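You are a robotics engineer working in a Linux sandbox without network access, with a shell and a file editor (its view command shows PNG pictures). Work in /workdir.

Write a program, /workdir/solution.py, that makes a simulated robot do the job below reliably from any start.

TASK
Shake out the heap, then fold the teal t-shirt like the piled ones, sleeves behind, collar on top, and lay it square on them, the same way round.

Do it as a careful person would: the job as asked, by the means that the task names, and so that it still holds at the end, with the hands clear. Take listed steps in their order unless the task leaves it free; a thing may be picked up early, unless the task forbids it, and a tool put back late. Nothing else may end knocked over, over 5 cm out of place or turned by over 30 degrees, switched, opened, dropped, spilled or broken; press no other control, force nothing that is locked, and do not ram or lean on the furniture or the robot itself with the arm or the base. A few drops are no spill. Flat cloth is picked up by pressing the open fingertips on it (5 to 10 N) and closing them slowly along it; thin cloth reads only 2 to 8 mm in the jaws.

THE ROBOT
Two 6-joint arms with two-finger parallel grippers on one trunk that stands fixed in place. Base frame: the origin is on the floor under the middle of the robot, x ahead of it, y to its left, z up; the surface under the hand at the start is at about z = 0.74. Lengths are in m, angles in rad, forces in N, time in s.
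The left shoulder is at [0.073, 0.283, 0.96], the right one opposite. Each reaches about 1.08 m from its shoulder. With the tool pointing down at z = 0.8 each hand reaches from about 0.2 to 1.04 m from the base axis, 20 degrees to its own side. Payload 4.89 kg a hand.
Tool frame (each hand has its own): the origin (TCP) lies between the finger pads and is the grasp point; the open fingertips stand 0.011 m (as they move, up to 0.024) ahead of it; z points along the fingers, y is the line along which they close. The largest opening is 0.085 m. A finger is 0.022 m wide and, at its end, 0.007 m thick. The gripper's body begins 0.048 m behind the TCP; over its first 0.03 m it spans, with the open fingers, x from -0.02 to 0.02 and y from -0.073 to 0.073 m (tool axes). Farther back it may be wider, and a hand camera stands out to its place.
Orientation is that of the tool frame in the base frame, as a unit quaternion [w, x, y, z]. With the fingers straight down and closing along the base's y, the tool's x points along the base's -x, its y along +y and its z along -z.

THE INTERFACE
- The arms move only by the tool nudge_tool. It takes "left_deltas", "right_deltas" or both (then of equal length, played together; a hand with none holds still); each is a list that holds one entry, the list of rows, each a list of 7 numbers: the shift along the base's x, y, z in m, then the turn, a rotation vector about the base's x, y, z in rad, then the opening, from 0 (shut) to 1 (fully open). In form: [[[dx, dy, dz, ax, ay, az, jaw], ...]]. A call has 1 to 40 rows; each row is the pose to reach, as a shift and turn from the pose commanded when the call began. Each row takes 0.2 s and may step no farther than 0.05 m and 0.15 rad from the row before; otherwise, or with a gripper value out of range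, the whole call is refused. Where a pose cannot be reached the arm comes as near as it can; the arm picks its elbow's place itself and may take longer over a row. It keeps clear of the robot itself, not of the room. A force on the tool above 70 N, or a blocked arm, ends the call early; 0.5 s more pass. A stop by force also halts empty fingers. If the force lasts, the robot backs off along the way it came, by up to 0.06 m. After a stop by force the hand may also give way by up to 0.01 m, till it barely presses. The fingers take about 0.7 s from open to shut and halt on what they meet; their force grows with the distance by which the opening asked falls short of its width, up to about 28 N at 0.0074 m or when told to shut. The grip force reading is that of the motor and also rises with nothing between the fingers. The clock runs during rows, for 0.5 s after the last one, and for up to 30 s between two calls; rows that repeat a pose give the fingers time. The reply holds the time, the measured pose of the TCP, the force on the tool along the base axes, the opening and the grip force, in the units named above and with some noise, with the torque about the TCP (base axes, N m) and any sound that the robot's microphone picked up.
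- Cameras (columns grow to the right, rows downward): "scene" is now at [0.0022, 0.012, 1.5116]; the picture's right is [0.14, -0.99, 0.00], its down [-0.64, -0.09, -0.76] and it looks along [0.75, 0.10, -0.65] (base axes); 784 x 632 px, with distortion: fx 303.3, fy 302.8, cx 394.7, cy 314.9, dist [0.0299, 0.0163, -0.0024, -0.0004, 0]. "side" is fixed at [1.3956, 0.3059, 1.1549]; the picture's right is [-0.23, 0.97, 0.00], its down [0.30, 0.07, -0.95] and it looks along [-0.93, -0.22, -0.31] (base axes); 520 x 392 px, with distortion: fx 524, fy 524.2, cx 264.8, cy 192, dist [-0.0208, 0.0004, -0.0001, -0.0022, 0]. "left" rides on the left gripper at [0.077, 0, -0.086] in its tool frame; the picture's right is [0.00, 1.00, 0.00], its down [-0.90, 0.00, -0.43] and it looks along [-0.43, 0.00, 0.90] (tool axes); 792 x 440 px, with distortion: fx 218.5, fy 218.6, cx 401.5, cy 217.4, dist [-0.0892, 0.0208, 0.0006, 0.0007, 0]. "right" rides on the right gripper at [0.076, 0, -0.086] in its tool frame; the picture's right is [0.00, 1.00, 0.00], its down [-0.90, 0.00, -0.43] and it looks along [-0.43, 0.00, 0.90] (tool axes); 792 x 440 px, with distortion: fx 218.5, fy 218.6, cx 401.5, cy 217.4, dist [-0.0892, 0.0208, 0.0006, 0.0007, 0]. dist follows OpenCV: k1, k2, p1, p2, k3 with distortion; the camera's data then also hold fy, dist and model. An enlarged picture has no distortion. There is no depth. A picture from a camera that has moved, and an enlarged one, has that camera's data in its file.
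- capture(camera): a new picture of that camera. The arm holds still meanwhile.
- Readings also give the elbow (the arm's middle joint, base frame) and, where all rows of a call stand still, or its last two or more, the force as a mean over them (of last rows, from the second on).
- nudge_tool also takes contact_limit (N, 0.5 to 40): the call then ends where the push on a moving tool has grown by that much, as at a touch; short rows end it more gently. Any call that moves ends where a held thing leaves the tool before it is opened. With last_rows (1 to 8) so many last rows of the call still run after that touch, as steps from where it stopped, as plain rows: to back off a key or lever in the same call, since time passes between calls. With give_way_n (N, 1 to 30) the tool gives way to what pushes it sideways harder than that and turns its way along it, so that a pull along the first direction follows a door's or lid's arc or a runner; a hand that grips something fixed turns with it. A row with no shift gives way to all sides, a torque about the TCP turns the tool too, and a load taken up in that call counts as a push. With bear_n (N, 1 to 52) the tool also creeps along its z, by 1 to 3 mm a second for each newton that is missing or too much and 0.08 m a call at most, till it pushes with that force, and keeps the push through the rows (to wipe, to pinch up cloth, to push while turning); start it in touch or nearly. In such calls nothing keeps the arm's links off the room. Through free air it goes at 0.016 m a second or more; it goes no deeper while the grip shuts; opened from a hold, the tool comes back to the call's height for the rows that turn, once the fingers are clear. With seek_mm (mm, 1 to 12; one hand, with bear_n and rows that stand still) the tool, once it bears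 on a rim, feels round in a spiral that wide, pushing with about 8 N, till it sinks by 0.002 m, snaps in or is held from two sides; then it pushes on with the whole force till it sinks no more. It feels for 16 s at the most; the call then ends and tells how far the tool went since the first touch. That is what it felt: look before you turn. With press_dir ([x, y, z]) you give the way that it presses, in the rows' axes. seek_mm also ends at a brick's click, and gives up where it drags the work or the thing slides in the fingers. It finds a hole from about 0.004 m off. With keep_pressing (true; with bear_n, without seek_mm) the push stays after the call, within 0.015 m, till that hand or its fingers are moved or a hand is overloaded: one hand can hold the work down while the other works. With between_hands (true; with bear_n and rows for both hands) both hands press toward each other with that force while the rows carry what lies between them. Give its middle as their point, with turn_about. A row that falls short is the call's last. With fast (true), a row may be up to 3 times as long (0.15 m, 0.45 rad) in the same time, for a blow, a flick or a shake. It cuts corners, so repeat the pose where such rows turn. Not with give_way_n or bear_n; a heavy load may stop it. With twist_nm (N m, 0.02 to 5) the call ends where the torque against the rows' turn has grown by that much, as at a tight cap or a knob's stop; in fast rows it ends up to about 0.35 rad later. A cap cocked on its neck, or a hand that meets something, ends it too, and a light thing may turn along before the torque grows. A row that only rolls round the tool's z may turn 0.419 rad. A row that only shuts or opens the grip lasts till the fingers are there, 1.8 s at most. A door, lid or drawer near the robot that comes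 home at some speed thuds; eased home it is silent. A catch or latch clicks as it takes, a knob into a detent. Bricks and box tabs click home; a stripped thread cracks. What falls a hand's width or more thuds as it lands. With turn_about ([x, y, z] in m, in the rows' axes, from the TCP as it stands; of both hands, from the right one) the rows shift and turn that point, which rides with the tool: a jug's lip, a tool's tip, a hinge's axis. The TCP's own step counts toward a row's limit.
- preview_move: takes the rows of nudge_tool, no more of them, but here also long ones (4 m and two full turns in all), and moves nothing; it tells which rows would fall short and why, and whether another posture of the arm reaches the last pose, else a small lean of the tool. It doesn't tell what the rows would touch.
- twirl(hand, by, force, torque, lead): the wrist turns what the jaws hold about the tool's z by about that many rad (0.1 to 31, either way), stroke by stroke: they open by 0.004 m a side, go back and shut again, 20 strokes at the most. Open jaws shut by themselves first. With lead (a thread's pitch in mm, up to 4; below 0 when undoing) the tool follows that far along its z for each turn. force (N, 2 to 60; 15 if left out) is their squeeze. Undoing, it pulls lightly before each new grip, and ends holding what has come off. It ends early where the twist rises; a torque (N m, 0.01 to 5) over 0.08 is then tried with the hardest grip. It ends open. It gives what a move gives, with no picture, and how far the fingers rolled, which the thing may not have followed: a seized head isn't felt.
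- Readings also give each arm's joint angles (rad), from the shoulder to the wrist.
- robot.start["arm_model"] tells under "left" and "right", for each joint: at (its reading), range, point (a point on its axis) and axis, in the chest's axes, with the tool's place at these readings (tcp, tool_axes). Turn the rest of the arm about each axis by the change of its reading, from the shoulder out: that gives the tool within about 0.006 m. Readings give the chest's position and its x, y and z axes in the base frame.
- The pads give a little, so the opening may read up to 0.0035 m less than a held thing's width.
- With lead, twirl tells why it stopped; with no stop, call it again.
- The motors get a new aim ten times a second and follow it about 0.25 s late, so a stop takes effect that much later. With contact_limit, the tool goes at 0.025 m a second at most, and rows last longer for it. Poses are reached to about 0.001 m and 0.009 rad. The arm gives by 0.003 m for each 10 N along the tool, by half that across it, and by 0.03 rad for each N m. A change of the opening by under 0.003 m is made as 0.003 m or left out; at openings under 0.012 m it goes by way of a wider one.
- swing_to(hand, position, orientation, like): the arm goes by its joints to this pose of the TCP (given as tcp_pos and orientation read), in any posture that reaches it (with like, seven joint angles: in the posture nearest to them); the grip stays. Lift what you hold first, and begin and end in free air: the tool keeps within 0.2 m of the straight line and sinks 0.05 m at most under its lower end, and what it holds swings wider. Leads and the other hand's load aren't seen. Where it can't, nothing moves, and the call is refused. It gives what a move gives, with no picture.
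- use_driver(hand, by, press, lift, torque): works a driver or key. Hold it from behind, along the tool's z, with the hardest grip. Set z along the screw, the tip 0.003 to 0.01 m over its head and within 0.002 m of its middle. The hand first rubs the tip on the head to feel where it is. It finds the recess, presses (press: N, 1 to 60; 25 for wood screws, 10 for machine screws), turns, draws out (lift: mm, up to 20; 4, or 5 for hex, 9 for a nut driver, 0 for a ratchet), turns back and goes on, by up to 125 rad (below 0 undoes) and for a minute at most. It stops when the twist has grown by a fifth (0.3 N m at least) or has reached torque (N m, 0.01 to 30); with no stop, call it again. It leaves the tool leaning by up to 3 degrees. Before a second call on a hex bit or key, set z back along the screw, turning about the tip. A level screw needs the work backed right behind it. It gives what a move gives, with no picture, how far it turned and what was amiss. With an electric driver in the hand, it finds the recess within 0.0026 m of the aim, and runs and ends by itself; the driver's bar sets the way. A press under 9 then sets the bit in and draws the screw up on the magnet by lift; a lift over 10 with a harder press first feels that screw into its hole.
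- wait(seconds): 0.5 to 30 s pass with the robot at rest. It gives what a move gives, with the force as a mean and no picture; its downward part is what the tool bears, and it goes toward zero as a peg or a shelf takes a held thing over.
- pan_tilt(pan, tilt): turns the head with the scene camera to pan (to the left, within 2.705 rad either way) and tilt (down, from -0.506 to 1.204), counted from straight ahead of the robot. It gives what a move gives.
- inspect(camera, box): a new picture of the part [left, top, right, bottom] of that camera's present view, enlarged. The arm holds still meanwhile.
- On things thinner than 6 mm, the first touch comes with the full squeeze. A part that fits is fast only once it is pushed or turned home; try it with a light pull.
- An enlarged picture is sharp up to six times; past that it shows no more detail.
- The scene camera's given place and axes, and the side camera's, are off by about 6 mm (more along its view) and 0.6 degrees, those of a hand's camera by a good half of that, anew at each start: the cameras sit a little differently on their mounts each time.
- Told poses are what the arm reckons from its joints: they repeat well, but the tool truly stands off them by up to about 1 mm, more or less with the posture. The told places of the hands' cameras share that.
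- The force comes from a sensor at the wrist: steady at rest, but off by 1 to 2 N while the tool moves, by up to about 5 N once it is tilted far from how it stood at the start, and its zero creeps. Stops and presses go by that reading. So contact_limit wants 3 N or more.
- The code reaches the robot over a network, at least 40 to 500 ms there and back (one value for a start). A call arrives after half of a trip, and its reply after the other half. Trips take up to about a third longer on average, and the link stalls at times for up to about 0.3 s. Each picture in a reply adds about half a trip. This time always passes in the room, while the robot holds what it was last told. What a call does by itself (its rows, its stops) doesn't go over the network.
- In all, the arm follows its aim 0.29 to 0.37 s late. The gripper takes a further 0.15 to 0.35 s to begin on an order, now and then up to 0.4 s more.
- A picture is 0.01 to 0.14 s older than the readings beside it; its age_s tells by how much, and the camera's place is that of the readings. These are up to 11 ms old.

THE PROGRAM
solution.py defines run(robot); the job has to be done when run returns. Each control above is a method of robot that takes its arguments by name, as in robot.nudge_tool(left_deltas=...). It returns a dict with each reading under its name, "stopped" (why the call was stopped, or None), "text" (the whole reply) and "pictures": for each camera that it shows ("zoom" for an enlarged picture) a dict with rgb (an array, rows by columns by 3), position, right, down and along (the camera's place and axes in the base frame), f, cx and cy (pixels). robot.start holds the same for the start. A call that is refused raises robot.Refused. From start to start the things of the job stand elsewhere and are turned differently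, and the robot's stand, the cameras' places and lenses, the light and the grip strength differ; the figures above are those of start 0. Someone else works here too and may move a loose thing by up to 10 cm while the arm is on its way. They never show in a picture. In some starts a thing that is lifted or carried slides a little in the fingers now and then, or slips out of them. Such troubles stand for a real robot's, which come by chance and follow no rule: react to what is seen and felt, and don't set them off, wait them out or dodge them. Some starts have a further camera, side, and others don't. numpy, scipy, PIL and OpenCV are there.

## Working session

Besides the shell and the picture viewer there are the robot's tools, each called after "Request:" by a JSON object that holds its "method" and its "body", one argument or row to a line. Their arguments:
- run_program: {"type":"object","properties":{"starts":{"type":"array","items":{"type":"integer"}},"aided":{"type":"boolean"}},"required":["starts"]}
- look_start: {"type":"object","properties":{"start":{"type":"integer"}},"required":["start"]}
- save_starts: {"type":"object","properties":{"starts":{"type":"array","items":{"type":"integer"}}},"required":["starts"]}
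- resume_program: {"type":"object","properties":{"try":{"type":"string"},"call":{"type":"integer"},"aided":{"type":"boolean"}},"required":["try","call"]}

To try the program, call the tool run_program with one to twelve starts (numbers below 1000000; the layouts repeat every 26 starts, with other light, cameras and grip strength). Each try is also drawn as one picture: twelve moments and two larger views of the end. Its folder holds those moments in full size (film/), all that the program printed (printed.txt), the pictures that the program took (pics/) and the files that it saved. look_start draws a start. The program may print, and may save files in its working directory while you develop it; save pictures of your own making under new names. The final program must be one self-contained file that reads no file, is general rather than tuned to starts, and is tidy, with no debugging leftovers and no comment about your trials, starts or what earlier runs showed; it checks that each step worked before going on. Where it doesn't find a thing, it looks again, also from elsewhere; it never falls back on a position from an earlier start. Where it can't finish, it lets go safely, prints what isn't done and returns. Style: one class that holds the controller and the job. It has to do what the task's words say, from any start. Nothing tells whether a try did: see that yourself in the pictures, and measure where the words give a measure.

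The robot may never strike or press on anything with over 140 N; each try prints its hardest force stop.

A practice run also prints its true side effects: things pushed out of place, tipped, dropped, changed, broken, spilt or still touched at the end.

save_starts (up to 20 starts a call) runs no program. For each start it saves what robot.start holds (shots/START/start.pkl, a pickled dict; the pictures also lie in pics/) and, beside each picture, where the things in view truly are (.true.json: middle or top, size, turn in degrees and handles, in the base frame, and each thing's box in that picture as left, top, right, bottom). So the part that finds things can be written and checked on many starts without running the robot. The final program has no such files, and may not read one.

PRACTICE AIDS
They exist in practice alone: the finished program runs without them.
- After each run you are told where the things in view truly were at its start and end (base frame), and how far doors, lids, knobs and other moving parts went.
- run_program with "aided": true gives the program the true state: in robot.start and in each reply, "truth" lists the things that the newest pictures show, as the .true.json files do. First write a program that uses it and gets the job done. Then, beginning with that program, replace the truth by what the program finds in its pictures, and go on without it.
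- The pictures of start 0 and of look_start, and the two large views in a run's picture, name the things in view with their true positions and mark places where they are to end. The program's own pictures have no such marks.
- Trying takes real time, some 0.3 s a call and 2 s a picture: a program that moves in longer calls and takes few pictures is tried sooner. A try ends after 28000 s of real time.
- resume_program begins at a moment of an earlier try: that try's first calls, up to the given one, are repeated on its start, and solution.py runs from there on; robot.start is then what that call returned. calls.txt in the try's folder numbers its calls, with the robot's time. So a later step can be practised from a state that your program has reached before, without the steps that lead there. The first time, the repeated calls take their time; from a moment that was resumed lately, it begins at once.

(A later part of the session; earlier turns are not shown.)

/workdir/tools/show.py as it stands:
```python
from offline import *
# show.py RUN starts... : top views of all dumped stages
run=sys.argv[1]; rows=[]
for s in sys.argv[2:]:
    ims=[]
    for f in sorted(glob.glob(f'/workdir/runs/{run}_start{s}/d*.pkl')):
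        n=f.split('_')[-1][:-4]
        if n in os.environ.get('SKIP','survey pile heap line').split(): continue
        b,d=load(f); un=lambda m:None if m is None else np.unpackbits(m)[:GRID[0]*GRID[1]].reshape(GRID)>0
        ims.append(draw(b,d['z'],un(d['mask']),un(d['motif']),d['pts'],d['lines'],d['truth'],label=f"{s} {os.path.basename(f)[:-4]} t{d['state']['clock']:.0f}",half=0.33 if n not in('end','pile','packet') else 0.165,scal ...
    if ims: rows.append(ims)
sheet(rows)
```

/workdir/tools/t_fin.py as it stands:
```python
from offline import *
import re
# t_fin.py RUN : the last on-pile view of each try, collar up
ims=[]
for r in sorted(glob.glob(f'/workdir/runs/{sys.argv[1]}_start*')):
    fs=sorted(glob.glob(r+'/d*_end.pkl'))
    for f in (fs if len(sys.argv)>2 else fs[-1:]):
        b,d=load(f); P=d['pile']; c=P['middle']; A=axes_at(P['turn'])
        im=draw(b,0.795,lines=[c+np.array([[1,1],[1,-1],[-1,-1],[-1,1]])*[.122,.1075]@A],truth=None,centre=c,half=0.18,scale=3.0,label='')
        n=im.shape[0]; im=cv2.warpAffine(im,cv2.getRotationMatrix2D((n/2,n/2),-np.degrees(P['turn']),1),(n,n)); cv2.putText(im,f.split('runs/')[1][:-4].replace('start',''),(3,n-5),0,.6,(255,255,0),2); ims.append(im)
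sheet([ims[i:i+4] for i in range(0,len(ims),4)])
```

View /workdir/view/a.png

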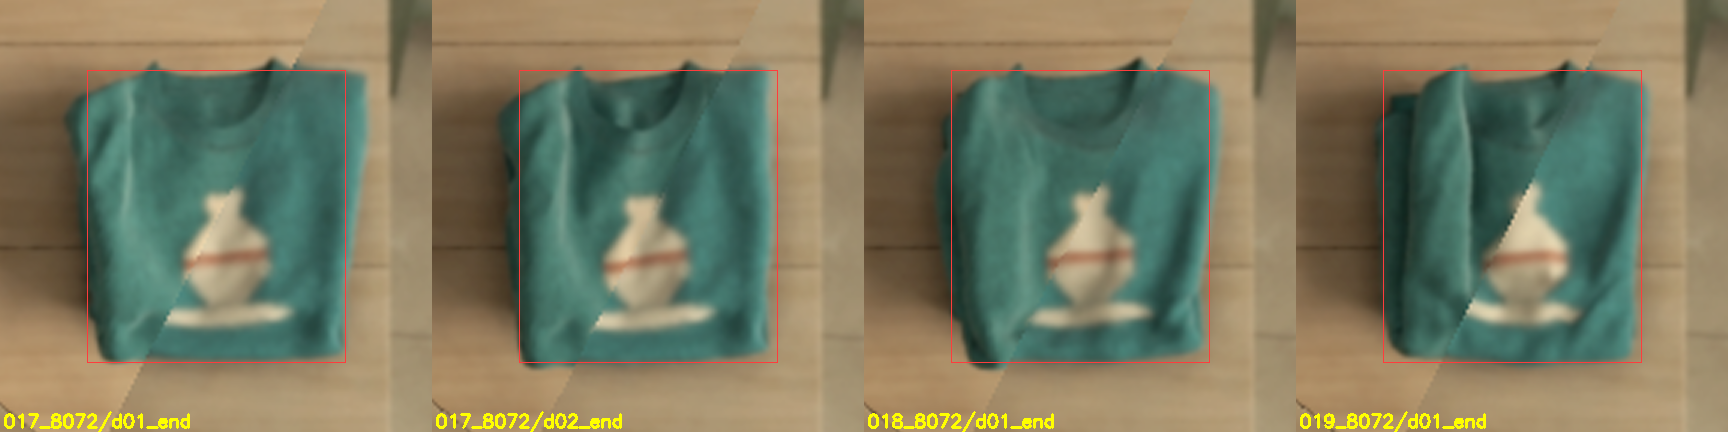

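```bash
cd /workdir/tools; cat > t_st.py <<'E'
import glob,re,ast,numpy as np,sys
for f in sorted(glob.glob(f'/workdir/runs/{sys.argv[1]}_*/log.txt')):
    c=None; fit=None
    for l in open(f):
        if l.startswith('CARRY'): c=l.split('{')[0][6:].strip()
        if l.startswith('fit'): fit=ast.literal_eval(re.sub(r'nan','0',l[l.index('{'):]))
        if l.startswith('strip-side'):
            d=ast.literal_eval(l[l.index('{'):]); mm=lambda a:np.round(np.array(a)*1000).astype(int).tolist()
            print(f.split('/')[-2].replace('start',''),'L%d'%(int(f.split('start')[1].split('/')[0])%26),c,'| body',fit['body'],'as',mm(fit['print_aside']),'| W',mm(d['widths']),'o',mm(d['offset']),'near',mm(d['near']),'far',mm(d['far']),'rag',mm(list(d['ragged'].values())),'len',mm([d['collar'],d['collar']-d['hem']]))
E
python3 t_st.py '01[456]' | sed 's/swing False//; s/-side//'
```

```text
014_1002 L14  from 59 to -30 end [0.6  0.22]  | body 0.982 as 3 | W [190, 199] o 4 near [90, 93, 98] far [100, 100, 101] rag [3, 6] len [171, 472]
014_1002 L14  from 56 to -30 end [0.6  0.22]  | body 0.985 as -7 | W [181, 203] o 1 near [90, 93, 99] far [91, 95, 104] rag [5, 9] len [172, 475]
014_1031 L17  from 18 to -20 end [0.74 0.01]  | body 0.963 as 6 | W [184, 214] o -4 near [97, 100, 109] far [87, 93, 105] rag [3, 4] len [166, 480]
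014_1060 L20  from 60 to -30 end [0.6  0.18]  | body 0.985 as 4 | W [190, 203] o 0 near [95, 97, 101] far [94, 97, 102] rag [4, 7] len [172, 478]
014_1060 L20  from 2 to 30 end [0.61 0.03]  | body 0.995 as 2 | W [193, 204] o 0 near [96, 98, 105] far [97, 98, 99] rag [5, 5] len [176, 487]
014_1115 L23  from 28 to -20 end [ 0.58 -0.33]  | body 0.982 as -1 | W [184, 188] o -3 near [94, 95, 98] far [90, 90, 89] rag [11, 5] len [186, 481]
014_1143 L25  from -4 to 30 end [0.62 0.01]  | body 0.965 as 1 | W [193, 214] o -1 near [93, 99, 109] far [99, 101, 104] rag [11, 7] len [177, 487]
014_1143 L25  from 42 to -30 end [0.62 0.14]  | body 0.994 as -12 | W [212, 211] o 12 near [93, 94, 95] far [119, 118, 116] rag [5, 6] len [170, 475]
014_806 L0  from 26 to -50 end [0.67 0.24]  | body 0.945 as -1 | W [180, 200] o -5 near [97, 98, 102] far [83, 88, 99] rag [16, 7] len [172, 478]
014_806 L0  from 31 to -50 end [0.67 0.24]  | body 0.96 as 4 | W [206, 188] o 1 near [102, 99, 93] far [105, 101, 96] rag [5, 5] len [183, 480]
014_833 L1  from -39 to 30 end [ 0.7  -0.03]  | body 0.982 as 10 | W [187, 203] o 1 near [94, 97, 105] far [93, 95, 98] rag [12, 4] len [172, 478]
014_833 L1  from 3 to -10 end [ 0.73 -0.08]  | body 0.998 as 7 | W [190, 205] o 0 near [95, 98, 104] far [95, 97, 101] rag [4, 4] len [169, 479]
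014_861 L3  from 58 to -30 end [0.55 0.28]  | body 0.996 as -1 | W [181, 216] o 0 near [89, 95, 110] far [92, 96, 106] rag [4, 5] len [162, 474]
014_861 L3 A from 4 to 20 end [0.8  0.17]  | body 0.97 as 0 | W [190, 209] o 4 near [89, 94, 105] far [101, 102, 104] rag [6, 3] len [168, 490]
014_889 L5 A from -84 to 20 end [0.76 0.31]  | body 0.979 as -7 | W [187, 203] o 7 near [86, 89, 96] far [100, 103, 108] rag [4, 7] len [165, 470]
014_889 L5  from -33 to 20 end [0.58 0.28]  | body 0.963 as -11 | W [182, 214] o 10 near [100, 106, 119] far [82, 86, 95] rag [3, 8] len [170, 480]
014_916 L6  from 20 to -20 end [0.74 0.01]  | body 0.932 as -17 | W [190, 208] o -8 near [104, 105, 109] far [86, 90, 99] rag [3, 4] len [164, 476]
014_916 L6  from -2 to 30 end [0.7  0.09]  | body 0.961 as -28 | W [189, 225] o 19 near [112, 119, 135] far [77, 81, 90] rag [9, 5] len [167, 486]
014_916 L6  from 5 to 30 end [0.7  0.09]  | body 0.958 as -2 | W [189, 223] o 2 near [97, 102, 113] far [92, 97, 109] rag [6, 4] len [167, 478]
014_945 L9  from 53 to 0 end [ 0.61 -0.03]  | body 0.929 as -9 | W [189, 196] o -4 near [98, 99, 102] far [91, 92, 95] rag [13, 16] len [166, 460]
014_945 L9  from -12 to 0 end [ 0.61 -0.03]  | body 0.98 as 3 | W [170, 206] o -2 near [88, 92, 102] far [82, 89, 104] rag [4, 6] len [172, 481]
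014_945 L9  from -12 to 0 end [ 0.61 -0.03]  | body 0.959 as 15 | W [184, 184] o -6 near [98, 98, 97] far [85, 86, 88] rag [5, 5] len [176, 478]
014_973 L11  from 30 to -20 end [0.74 0.03]  | body 0.962 as 6 | W [195, 190] o -1 near [97, 97, 98] far [98, 96, 92] rag [4, 4] len [174, 475]
015_1145 L1  from 2 to 30 end [ 0.7  -0.03]  | body 0.974 as 14 | W [207, 211] o -10 near [93, 95, 99] far [115, 114, 111] rag [11, 4] len [177, 482]
015_1145 L1  from -11 to 30 end [ 0.7  -0.03]  | body 0.97 as 2 | W [190, 206] o -2 near [92, 95, 102] far [98, 100, 103] rag [11, 3] len [174, 478]
015_1149 L5  from -29 to 20 end [0.58 0.28]  | body 0.972 as 4 | W [189, 205] o 0 near [93, 97, 107] far [96, 97, 98] rag [4, 11] len [172, 481]
015_1149 L5 A from -88 to 20 end [0.74 0.33]  | body 0.946 as -3 | W [183, 224] o 4 near [86, 93, 110] far [97, 102, 114] rag [2, 16] len [156, 458]
015_1149 L5  from -20 to 20 end [0.58 0.28]  | body 0.986 as 0 | W [195, 210] o -1 near [94, 99, 109] far [101, 101, 101] rag [3, 10] len [166, 482]
015_1150 L6  from -4 to 30 end [0.7  0.09]  | body 0.995 as 0 | W [187, 201] o 3 near [96, 98, 104] far [91, 93, 98] rag [8, 5] len [172, 480]
015_1153 L9  from 32 to -30 end [0.7  0.01]  | body 0.964 as 3 | W [203, 203] o -3 near [103, 104, 106] far [100, 99, 97] rag [4, 8] len [182, 475]
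015_1153 L9  from -8 to -30 end [0.7  0.01]  | body 0.948 as 3 | W [179, 194] o -8 near [98, 100, 105] far [82, 84, 90] rag [18, 6] len [174, 477]
015_1153 L9  from -7 to -30 end [0.7  0.01]  | body 0.997 as 0 | W [196, 196] o -3 near [101, 101, 99] far [95, 95, 97] rag [3, 7] len [177, 488]
015_1155 L11  from 41 to -20 end [0.74 0.  ]  | body 0.962 as -5 | W [213, 197] o 4 near [103, 100, 93] far [110, 108, 104] rag [4, 7] len [178, 468]
015_1161 L17  from 28 to -20 end [0.74 0.03]  | body 0.951 as -9 | W [207, 228] o 19 near [84, 87, 94] far [123, 126, 133] rag [2, 3] len [172, 475]
015_1161 L17  from -10 to -20 end [0.74 0.03]  | body 0.973 as 9 | W [186, 207] o 1 near [91, 95, 104] far [95, 97, 103] rag [9, 3] len [172, 471]
015_1169 L25  from 3 to 30 end [0.62 0.01]  | body 0.986 as 0 | W [180, 202] o 1 near [89, 94, 106] far [91, 92, 96] rag [3, 8] len [172, 482]
015_1169 L25  from 2 to 30 end [0.62 0.01]  | body 0.955 as 1 | W [193, 191] o -4 near [90, 92, 96] far [102, 100, 95] rag [8, 17] len [162, 476]
015_1169 L25  from 0 to 30 end [0.62 0.01]  | body 0.971 as 13 | W [203, 199] o -8 near [91, 93, 98] far [112, 108, 101] rag [9, 4] len [172, 482]
015_1169 L25 A from 0 to 30 end [0.79 0.09]  | body 0.958 as 1 | W [174, 200] o 2 near [84, 89, 101] far [90, 93, 99] rag [13, 4] len [175, 482]
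015_1170 L0  from 80 to 10 end [0.62 0.25]  | body 0.995 as -2 | W [191, 205] o 4 near [99, 102, 109] far [92, 93, 96] rag [4, 11] len [174, 473]
015_1170 L0 A from -21 to 0 end [0.79 0.25]  | body 0.985 as -2 | W [188, 208] o 3 near [90, 94, 104] far [98, 100, 104] rag [10, 2] len [177, 484]
015_1174 L4  from 76 to -60 end [0.68 0.3 ]  | body 0.973 as 5 | W [191, 195] o -4 near [101, 101, 101] far [91, 92, 94] rag [7, 2] len [163, 460]
015_1174 L4  from -11 to 10 end [0.61 0.25]  | body 0.981 as 6 | W [184, 201] o -2 near [90, 93, 98] far [94, 97, 102] rag [5, 4] len [175, 479]
015_1174 L4  from -11 to 10 end [0.61 0.25]  | body 0.979 as 3 | W [179, 200] o 2 near [93, 95, 100] far [87, 91, 100] rag [2, 3] len [173, 477]
015_1179 L9  from 1 to 10 end [0.67 0.14]  | body 0.939 as -3 | W [167, 222] o 11 near [94, 102, 124] far [74, 81, 98] rag [7, 8] len [159, 481]
015_1179 L9  from -1 to 10 end [0.67 0.14]  | body 0.984 as -1 | W [177, 210] o 1 near [89, 94, 106] far [88, 93, 104] rag [4, 9] len [173, 481]
015_1205 L9 A from 78 to -20 end [ 0.84 -0.08]  | body 0.992 as 7 | W [185, 179] o 0 near [91, 92, 95] far [95, 91, 84] rag [12, 13] len [175, 479]
015_1205 L9  from 2 to -20 end [0.67 0.03]  | body 0.998 as 1 | W [199, 209] o 8 near [92, 94, 96] far [107, 109, 113] rag [4, 4] len [176, 484]
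016_7849 L23  from -28 to -20 end [ 0.58 -0.33]  | body 0.95 as -7 | W [205, 202] o 9 near [90, 93, 98] far [115, 111, 105] rag [4, 8] len [181, 469]
016_7849 L23  from 23 to -20 end [ 0.58 -0.33]  | body 0.997 as 0 | W [183, 207] o -3 near [94, 98, 107] far [89, 93, 101] rag [9, 5] len [179, 482]
016_7849 L23  from 28 to -20 end [ 0.58 -0.33]  | body 0.993 as 3 | W [188, 202] o 0 near [93, 96, 102] far [95, 97, 100] rag [7, 2] len [178, 483]
016_7863 L11  from 34 to -20 end [0.74 0.  ]  | body 0.995 as 12 | W [186, 209] o -5 near [98, 102, 110] far [88, 91, 99] rag [4, 3] len [164, 474]
016_7863 L11  from 49 to 30 end [0.7 0.1]  | body 0.963 as 2 | W [205, 213] o 8 near [110, 111, 115] far [95, 96, 98] rag [3, 13] len [171, 478]
016_7863 L11  from 0 to 30 end [0.7 0.1]  | body 0.997 as 3 | W [208, 218] o -13 near [91, 92, 95] far [117, 119, 123] rag [5, 12] len [172, 476]
016_7863 L11  from -2 to 30 end [0.7 0.1]  | body 0.969 as 0 | W [215, 220] o -8 near [101, 100, 98] far [114, 117, 122] rag [11, 10] len [170, 468]
016_7863 L11  from 51 to 30 end [0.7 0.1]  | body 0.961 as -5 | W [213, 215] o 11 near [118, 118, 117] far [95, 96, 98] rag [2, 14] len [165, 471]
016_7863 L11  from -1 to 30 end [0.7 0.1]  | body 0.987 as -6 | W [198, 219] o -2 near [98, 100, 106] far [101, 104, 112] rag [4, 12] len [169, 472]
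016_7884 L6  from 21 to -20 end [0.73 0.04]  | body 0.978 as 2 | W [187, 204] o -3 near [97, 100, 105] far [90, 93, 99] rag [4, 12] len [173, 477]
016_7913 L9  from 91 to -20 end [ 0.68 -0.02]  | body 0.988 as -3 | W [199, 201] o 7 near [92, 93, 95] far [107, 107, 106] rag [7, 13] len [172, 471]
016_7913 L9  from 28 to -20 end [ 0.68 -0.02]  | body 0.979 as -9 | W [197, 209] o 2 near [96, 98, 103] far [101, 103, 106] rag [7, 3] len [170, 475]
016_7913 L9  from -1 to 10 end [0.66 0.1 ]  | body 0.949 as 14 | W [205, 204] o -8 near [92, 94, 98] far [112, 110, 105] rag [16, 5] len [174, 479]
016_7913 L9  from 2 to 10 end [0.66 0.1 ]  | body 0.943 as 16 | W [210, 196] o -13 near [90, 90, 91] far [121, 115, 104] rag [13, 11] len [174, 462]
016_7913 L9  from 1 to 10 end [0.66 0.1 ]  | body 0.946 as 10 | W [207, 204] o -5 near [96, 98, 101] far [111, 108, 102] rag [16, 5] len [176, 477]
016_7913 L9  from 2 to 10 end [0.66 0.1 ]  | body 0.963 as 9 | W [200, 200] o -3 near [94, 97, 101] far [106, 103, 98] rag [14, 6] len [176, 478]
016_7931 L1  from 41 to -10 end [ 0.73 -0.08]  | body 0.971 as -5 | W [207, 224] o 3 near [104, 103, 103] far [103, 109, 121] rag [5, 4] len [168, 475]
016_7931 L1  from -1 to -10 end [ 0.73 -0.08]  | body 0.992 as -1 | W [194, 200] o -2 near [98, 100, 103] far [96, 96, 97] rag [6, 7] len [177, 478]
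016_7961 L5 A from -32 to 20 end [0.76 0.31]  | body 0.964 as -1 | W [192, 194] o 1 near [92, 95, 101] far [100, 97, 93] rag [6, 9] len [165, 467]
016_7999 L17  from -5 to -20 end [0.74 0.03]  | body 0.985 as 1 | W [216, 220] o 9 near [98, 99, 101] far [118, 118, 119] rag [5, 6] len [168, 473]
016_7999 L17  from -8 to -20 end [0.74 0.03]  | body 0.981 as 9 | W [191, 212] o -5 near [101, 104, 111] far [90, 94, 101] rag [3, 4] len [166, 479]
016_8008 L0  from 87 to 10 end [0.62 0.24]  | body 0.939 as 7 | W [184, 198] o 1 near [91, 95, 105] far [93, 93, 94] rag [5, 4] len [162, 462]
016_8037 L3  from 59 to -30 end [0.55 0.28]  | body 0.976 as 5 | W [180, 201] o -3 near [95, 97, 101] far [86, 90, 100] rag [4, 3] len [165, 471]
016_8072 L12  from 58 to -30 end [0.6  0.22]  | body 0.97 as 8 | W [190, 198] o -6 near [101, 102, 104] far [89, 90, 93] rag [6, 3] len [174, 476]
016_8072 L12  from -1 to -30 end [0.6  0.22]  | body 0.983 as 3 | W [169, 209] o -7 near [91, 98, 112] far [78, 84, 97] rag [14, 4] len [167, 468]
016_8072 L12  from 1 to -30 end [0.6  0.22]  | body 0.936 as 24 | W [173, 219] o -8 near [93, 101, 120] far [80, 86, 100] rag [12, 7] len [164, 464]
016_8105 L19  from 44 to -20 end [0.6  0.19]  | body 0.99 as 4 | W [178, 189] o -1 near [89, 92, 99] far [89, 90, 90] rag [3, 5] len [168, 482]
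016_8134 L22  from 59 to -30 end [0.6  0.22]  | body 0.958 as 12 | W [178, 206] o -9 near [98, 102, 112] far [79, 84, 94] rag [7, 10] len [163, 466]
```

```bash
cd /workdir/tools; python3 show.py 016 7863
```

```text
(1160, 1856, 3)
```

View /workdir/view/a.png

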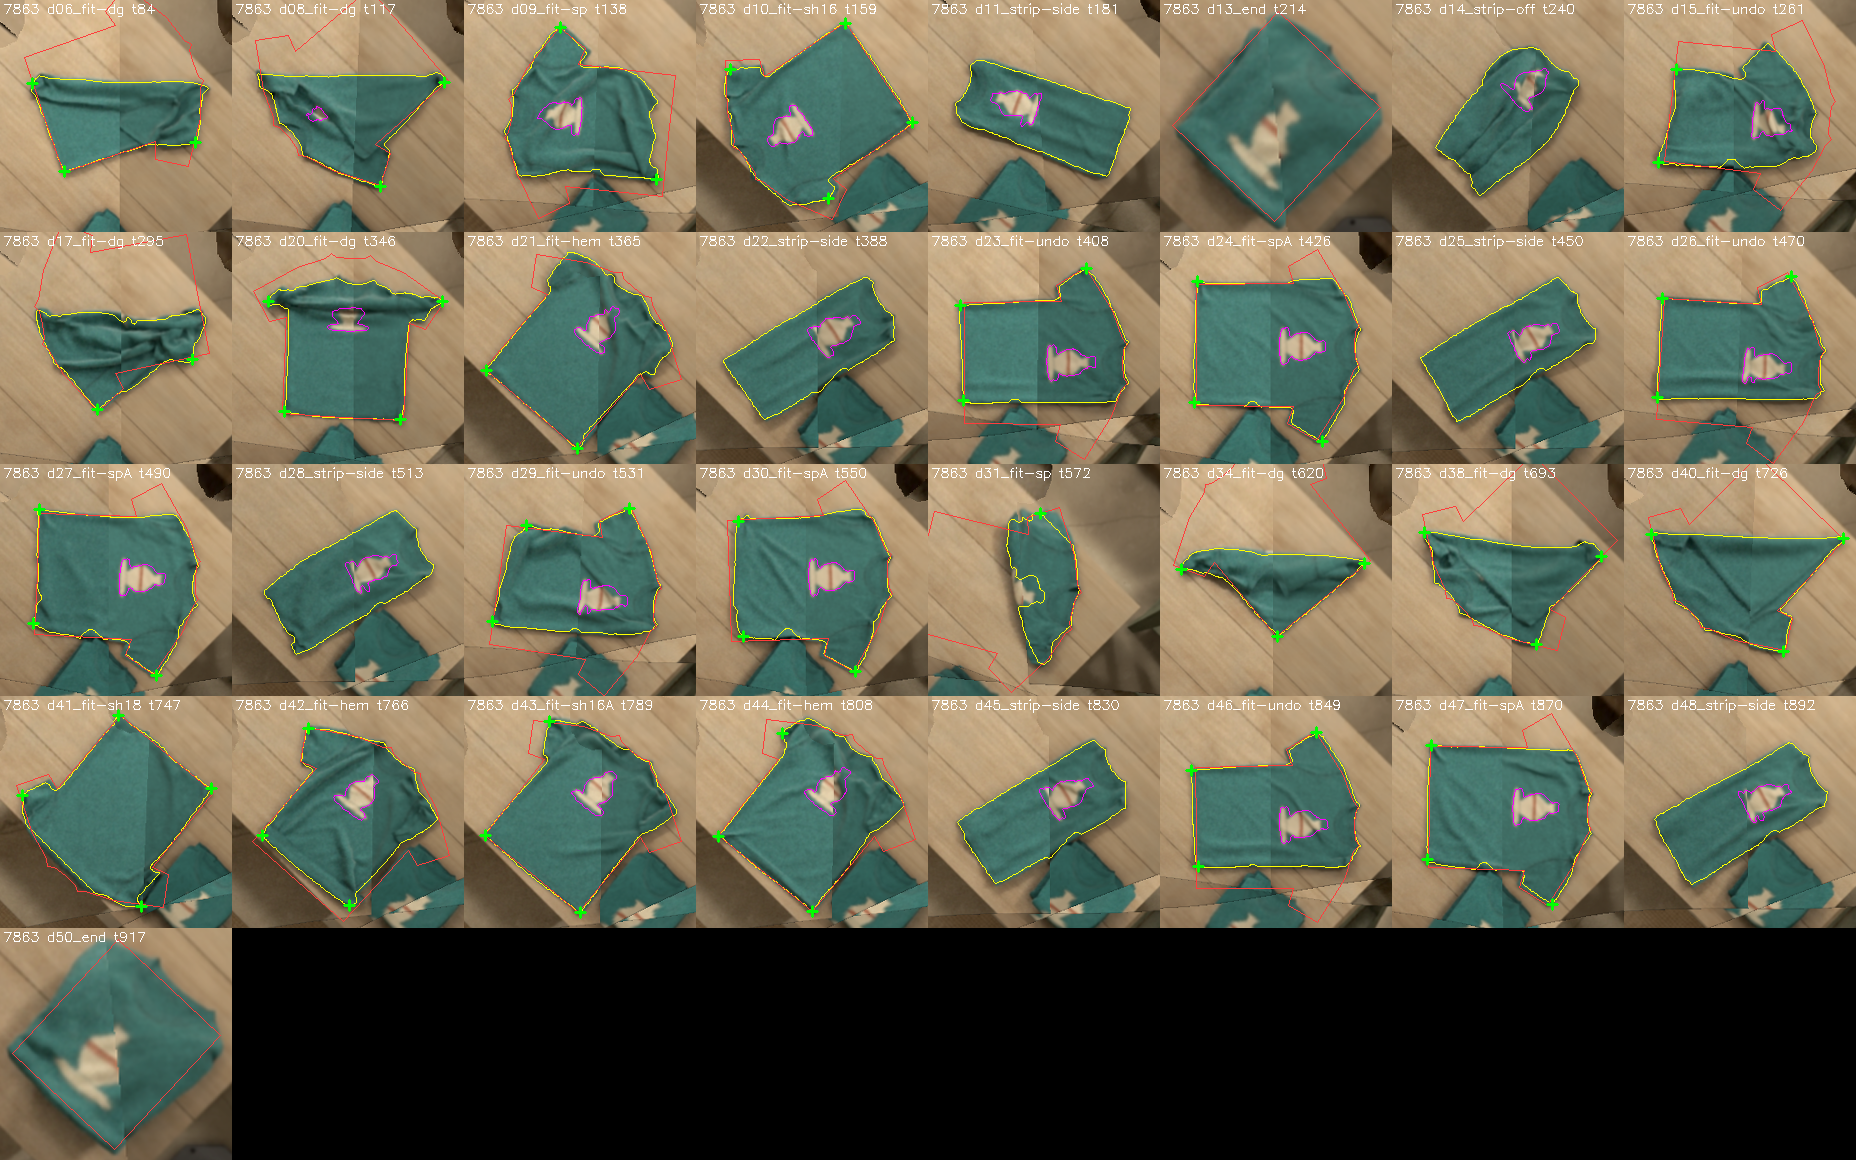

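```bash
cd /workdir/tools; grep -n "SPREAD -sp$" -A12 ../runs/016_start7863/log.txt | cut -c1-230 | tail -15; python3 show.py 016 7913 8008
```

```text
59-  [69] nudge n=8  cpu 0.9 real 11 t=142.2 l [1.034, 0.217, 0.768] w0.03 F[2, 2, 1] | r [0.709, 0.258, 0.768] w0.0296 F[1, -1, 2]
--
235:SPREAD -sp
236-CARRY -sp from -4 to 0 end [ 0.72 -0.02] swing True {'left': array([ 0.156, -0.434]), 'right': array([ 0.18 , -0.066])}
237-  [246] nudge n=7  cpu 1.4 real 5 t=554.9 l [0.718, 0.164, 0.768] w0.0296 F[-1, 0, 7] | r [0.695, -0.17, 0.766] w0.0296 F[1, 0, 2]
238-  [247] nudge n=8 {'bear_n': 7.0} cpu 0.0 real 16 t=557.5 l [0.719, 0.165, 0.768] w0.0012 F[1, 0, 7] | r [0.695, -0.169, 0.766] w0.0024 F[1, 0, 6]
239-  [248] nudge n=13  cpu 0.0 real 27 t=561.3 l [0.748, 0.165, 1.286] w0.0008 F[0, 0, 1] | r [0.747, -0.196, 1.285] w0.0024 F[1, -1, 0]
240-  [249] nudge n=10  cpu 0.0 real 21 t=564.4 l [0.715, 0.165, 0.775] w0.0008 F[0, -1, 1] | r [0.715, -0.196, 0.776] w0.0024 F[1, 0, 2]
241-  [250] nudge n=6  cpu 0.0 real 11 t=566.5 l [0.715, 0.165, 0.85] w0.0335 F[0, 0, 0] | r [0.715, -0.195, 0.85] w0.0344 F[0, 0, 0]
242-  [251] nudge n=5  cpu 0.0 real 2 t=568.5 l [0.841, 0.161, 1.14] w0.0853 F[0, 0, 1] | r [0.836, -0.188, 1.141] w0.0853 F[1, 0, 0]
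243-  [255] nudge n=2  cpu 0.5 real 3 t=571.8 l [0.836, 0.015, 1.14] w0.0853 F[1, 1, 0] | r [0.854, -0.355, 1.14] w0.0853 F[1, 0, 1]
244-fit-sp {'origin': [0.863, -0.281], 'axes': [[-0.968, 0.251], [-0.251, -0.968]], 'explained': 0.475, 'outside': 0.017, 'open': 0.298, 'body': 0.292, 'front': 0.0, 'print_aside': nan, 'clean': {'s-1': 0.65}}
245-RESTART 1
246-  [259] nudge n=6  cpu 0.6 real 8 t=575.7 l [0.599, 0.311, 1.14] w0.0853 F[0, 0, 1] | r [0.967, -0.14, 0.772] w0.03 F[0, -1, 7]
247-  [260] nudge n=8 {'bear_n': 7.0} cpu 0.0 real 25 t=578.3 l [0.599, 0.311, 1.14] w0.0853 F[0, 0, 1] | r [0.967, -0.14, 0.773] w0.004 F[1, 0, 8]
(1392, 1856, 3)
```

View /workdir/view/a.png

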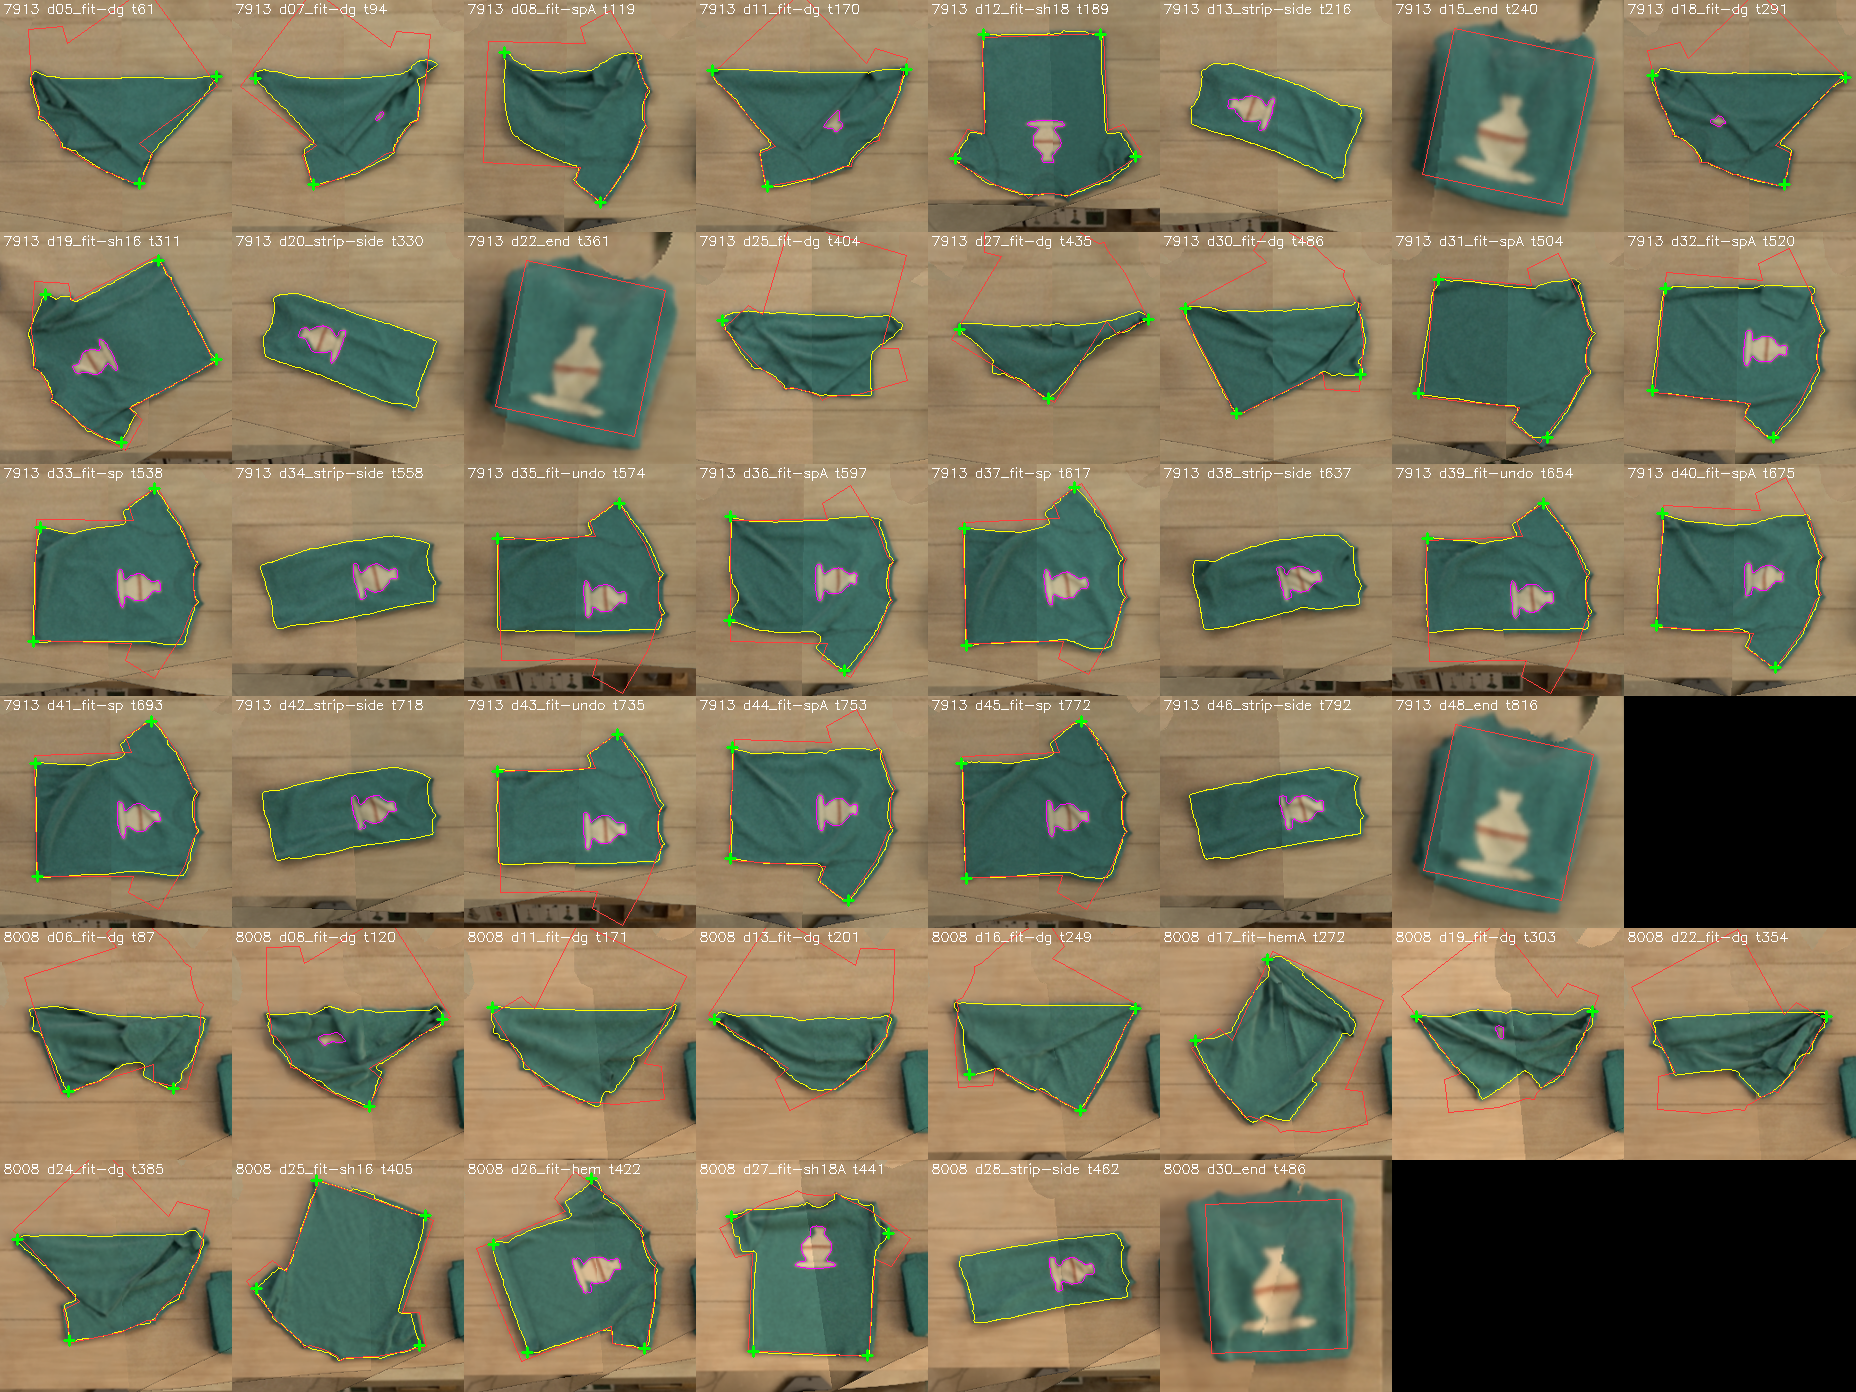

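```bash
cd /workdir; cat > dev/queue.txt <<'E'
folder='016_start7961',dump=10,span=0.05,splay=0.4,more=0.005
folder='016_start7961',dump=10,span=0.046,splay=0.43,more=0.004
folder='016_start8105',dump=9,span=0.048,splay=0.41,more=0.005
E
```

```text
(no output)
```

Request:
{"method": "resume_program", "body": {
  "try": "016_start7961",
  "call": 80,
  "aided": true
}}

```text
start 7961: the program ran to its end; ended at 199 s after 10 calls; force stops 0; side effects: none; picture: runs/020_start7961/film.png
truly, at the start (base frame, m): teal t-shirt middle [0.584, 0.431, 0.775], its own corners (two of the hem, then the upper outer ends) [[0.504, 0.435, 0.742], [0.582, 0.457, 0.741], [0.604, 0.334, 0.741], [0.522, 0.503, 0.743]], the middle of its top edge [0.678, 0.382, 0.742], 18% lying open; folded teal t-shirt middle [0.411, 0.134, 0.771], turned -94.0 degrees; folded teal t-shirt middle [0.42, 0.133, 0.75], turned -96.0 degrees
truly, at the end (base frame, m): teal t-shirt middle [0.406, 0.127, 0.795], its own corners (two of the hem, then the upper outer ends) [[0.487, 0.186, 0.794], [0.48, 0.065, 0.789], [0.472, 0.127, 0.792], [0.47, 0.096, 0.804]], the middle of its top edge [0.531, 0.11, 0.78], 29% lying open; folded teal t-shirt middle [0.41, 0.134, 0.771], turned -94.0 degrees; folded teal t-shirt middle [0.42, 0.133, 0.75], turned -96.0 degrees
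folder='016_start7961',dump=10,span=0.05,splay=0.4,more=0.005
gap 0.034
laid fold [[-106, -108], [-112, 85]] open [[127, -91], [106, 102]] W [193, 193] size None top 37
{'shift': [0.004, -0.008], 'jut': [[0.007, 0.001], [-0.005, 0.009]], 'sticking_out': 0.009, 'aside': [-0.002, -0.011], 'neck': [0.131, -0.016], 'wrinkles': 0.054999999701976776}
```

Request:
{"method": "resume_program", "body": {
  "try": "016_start7961",
  "call": 80,
  "aided": true
}}

```text
start 7961: the program ran to its end; ended at 199 s after 10 calls; force stops 0; side effects: none; picture: runs/021_start7961/film.png
truly, at the start (base frame, m): teal t-shirt middle [0.584, 0.431, 0.775], its own corners (two of the hem, then the upper outer ends) [[0.504, 0.435, 0.742], [0.582, 0.457, 0.741], [0.604, 0.334, 0.741], [0.522, 0.503, 0.743]], the middle of its top edge [0.678, 0.382, 0.742], 18% lying open; folded teal t-shirt middle [0.411, 0.134, 0.771], turned -94.0 degrees; folded teal t-shirt middle [0.42, 0.133, 0.75], turned -96.0 degrees
truly, at the end (base frame, m): teal t-shirt middle [0.407, 0.123, 0.795], its own corners (two of the hem, then the upper outer ends) [[0.494, 0.182, 0.792], [0.486, 0.036, 0.79], [0.469, 0.13, 0.786], [0.467, 0.098, 0.799]], the middle of its top edge [0.529, 0.105, 0.783], 29% lying open; folded teal t-shirt middle [0.41, 0.134, 0.771], turned -94.0 degrees; folded teal t-shirt middle [0.42, 0.133, 0.75], turned -96.0 degrees
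folder='016_start7961',dump=10,span=0.046,splay=0.43,more=0.004
gap 0.03
laid fold [[-106, -108], [-118, 77]] open [[126, -106], [116, 85]] W [185, 192] size None top 35
{'shift': [0.005, -0.011], 'jut': [[0.003, -0.005], [-0.007, 0.012]], 'sticking_out': 0.007, 'aside': [-0.002, -0.014], 'neck': [0.133, -0.021], 'wrinkles': 0.06199999898672104}
```

```bash
cd /workdir/tools; python3 t_fin.py '02[0-1]' all
```

```text
(432, 864, 3)
```

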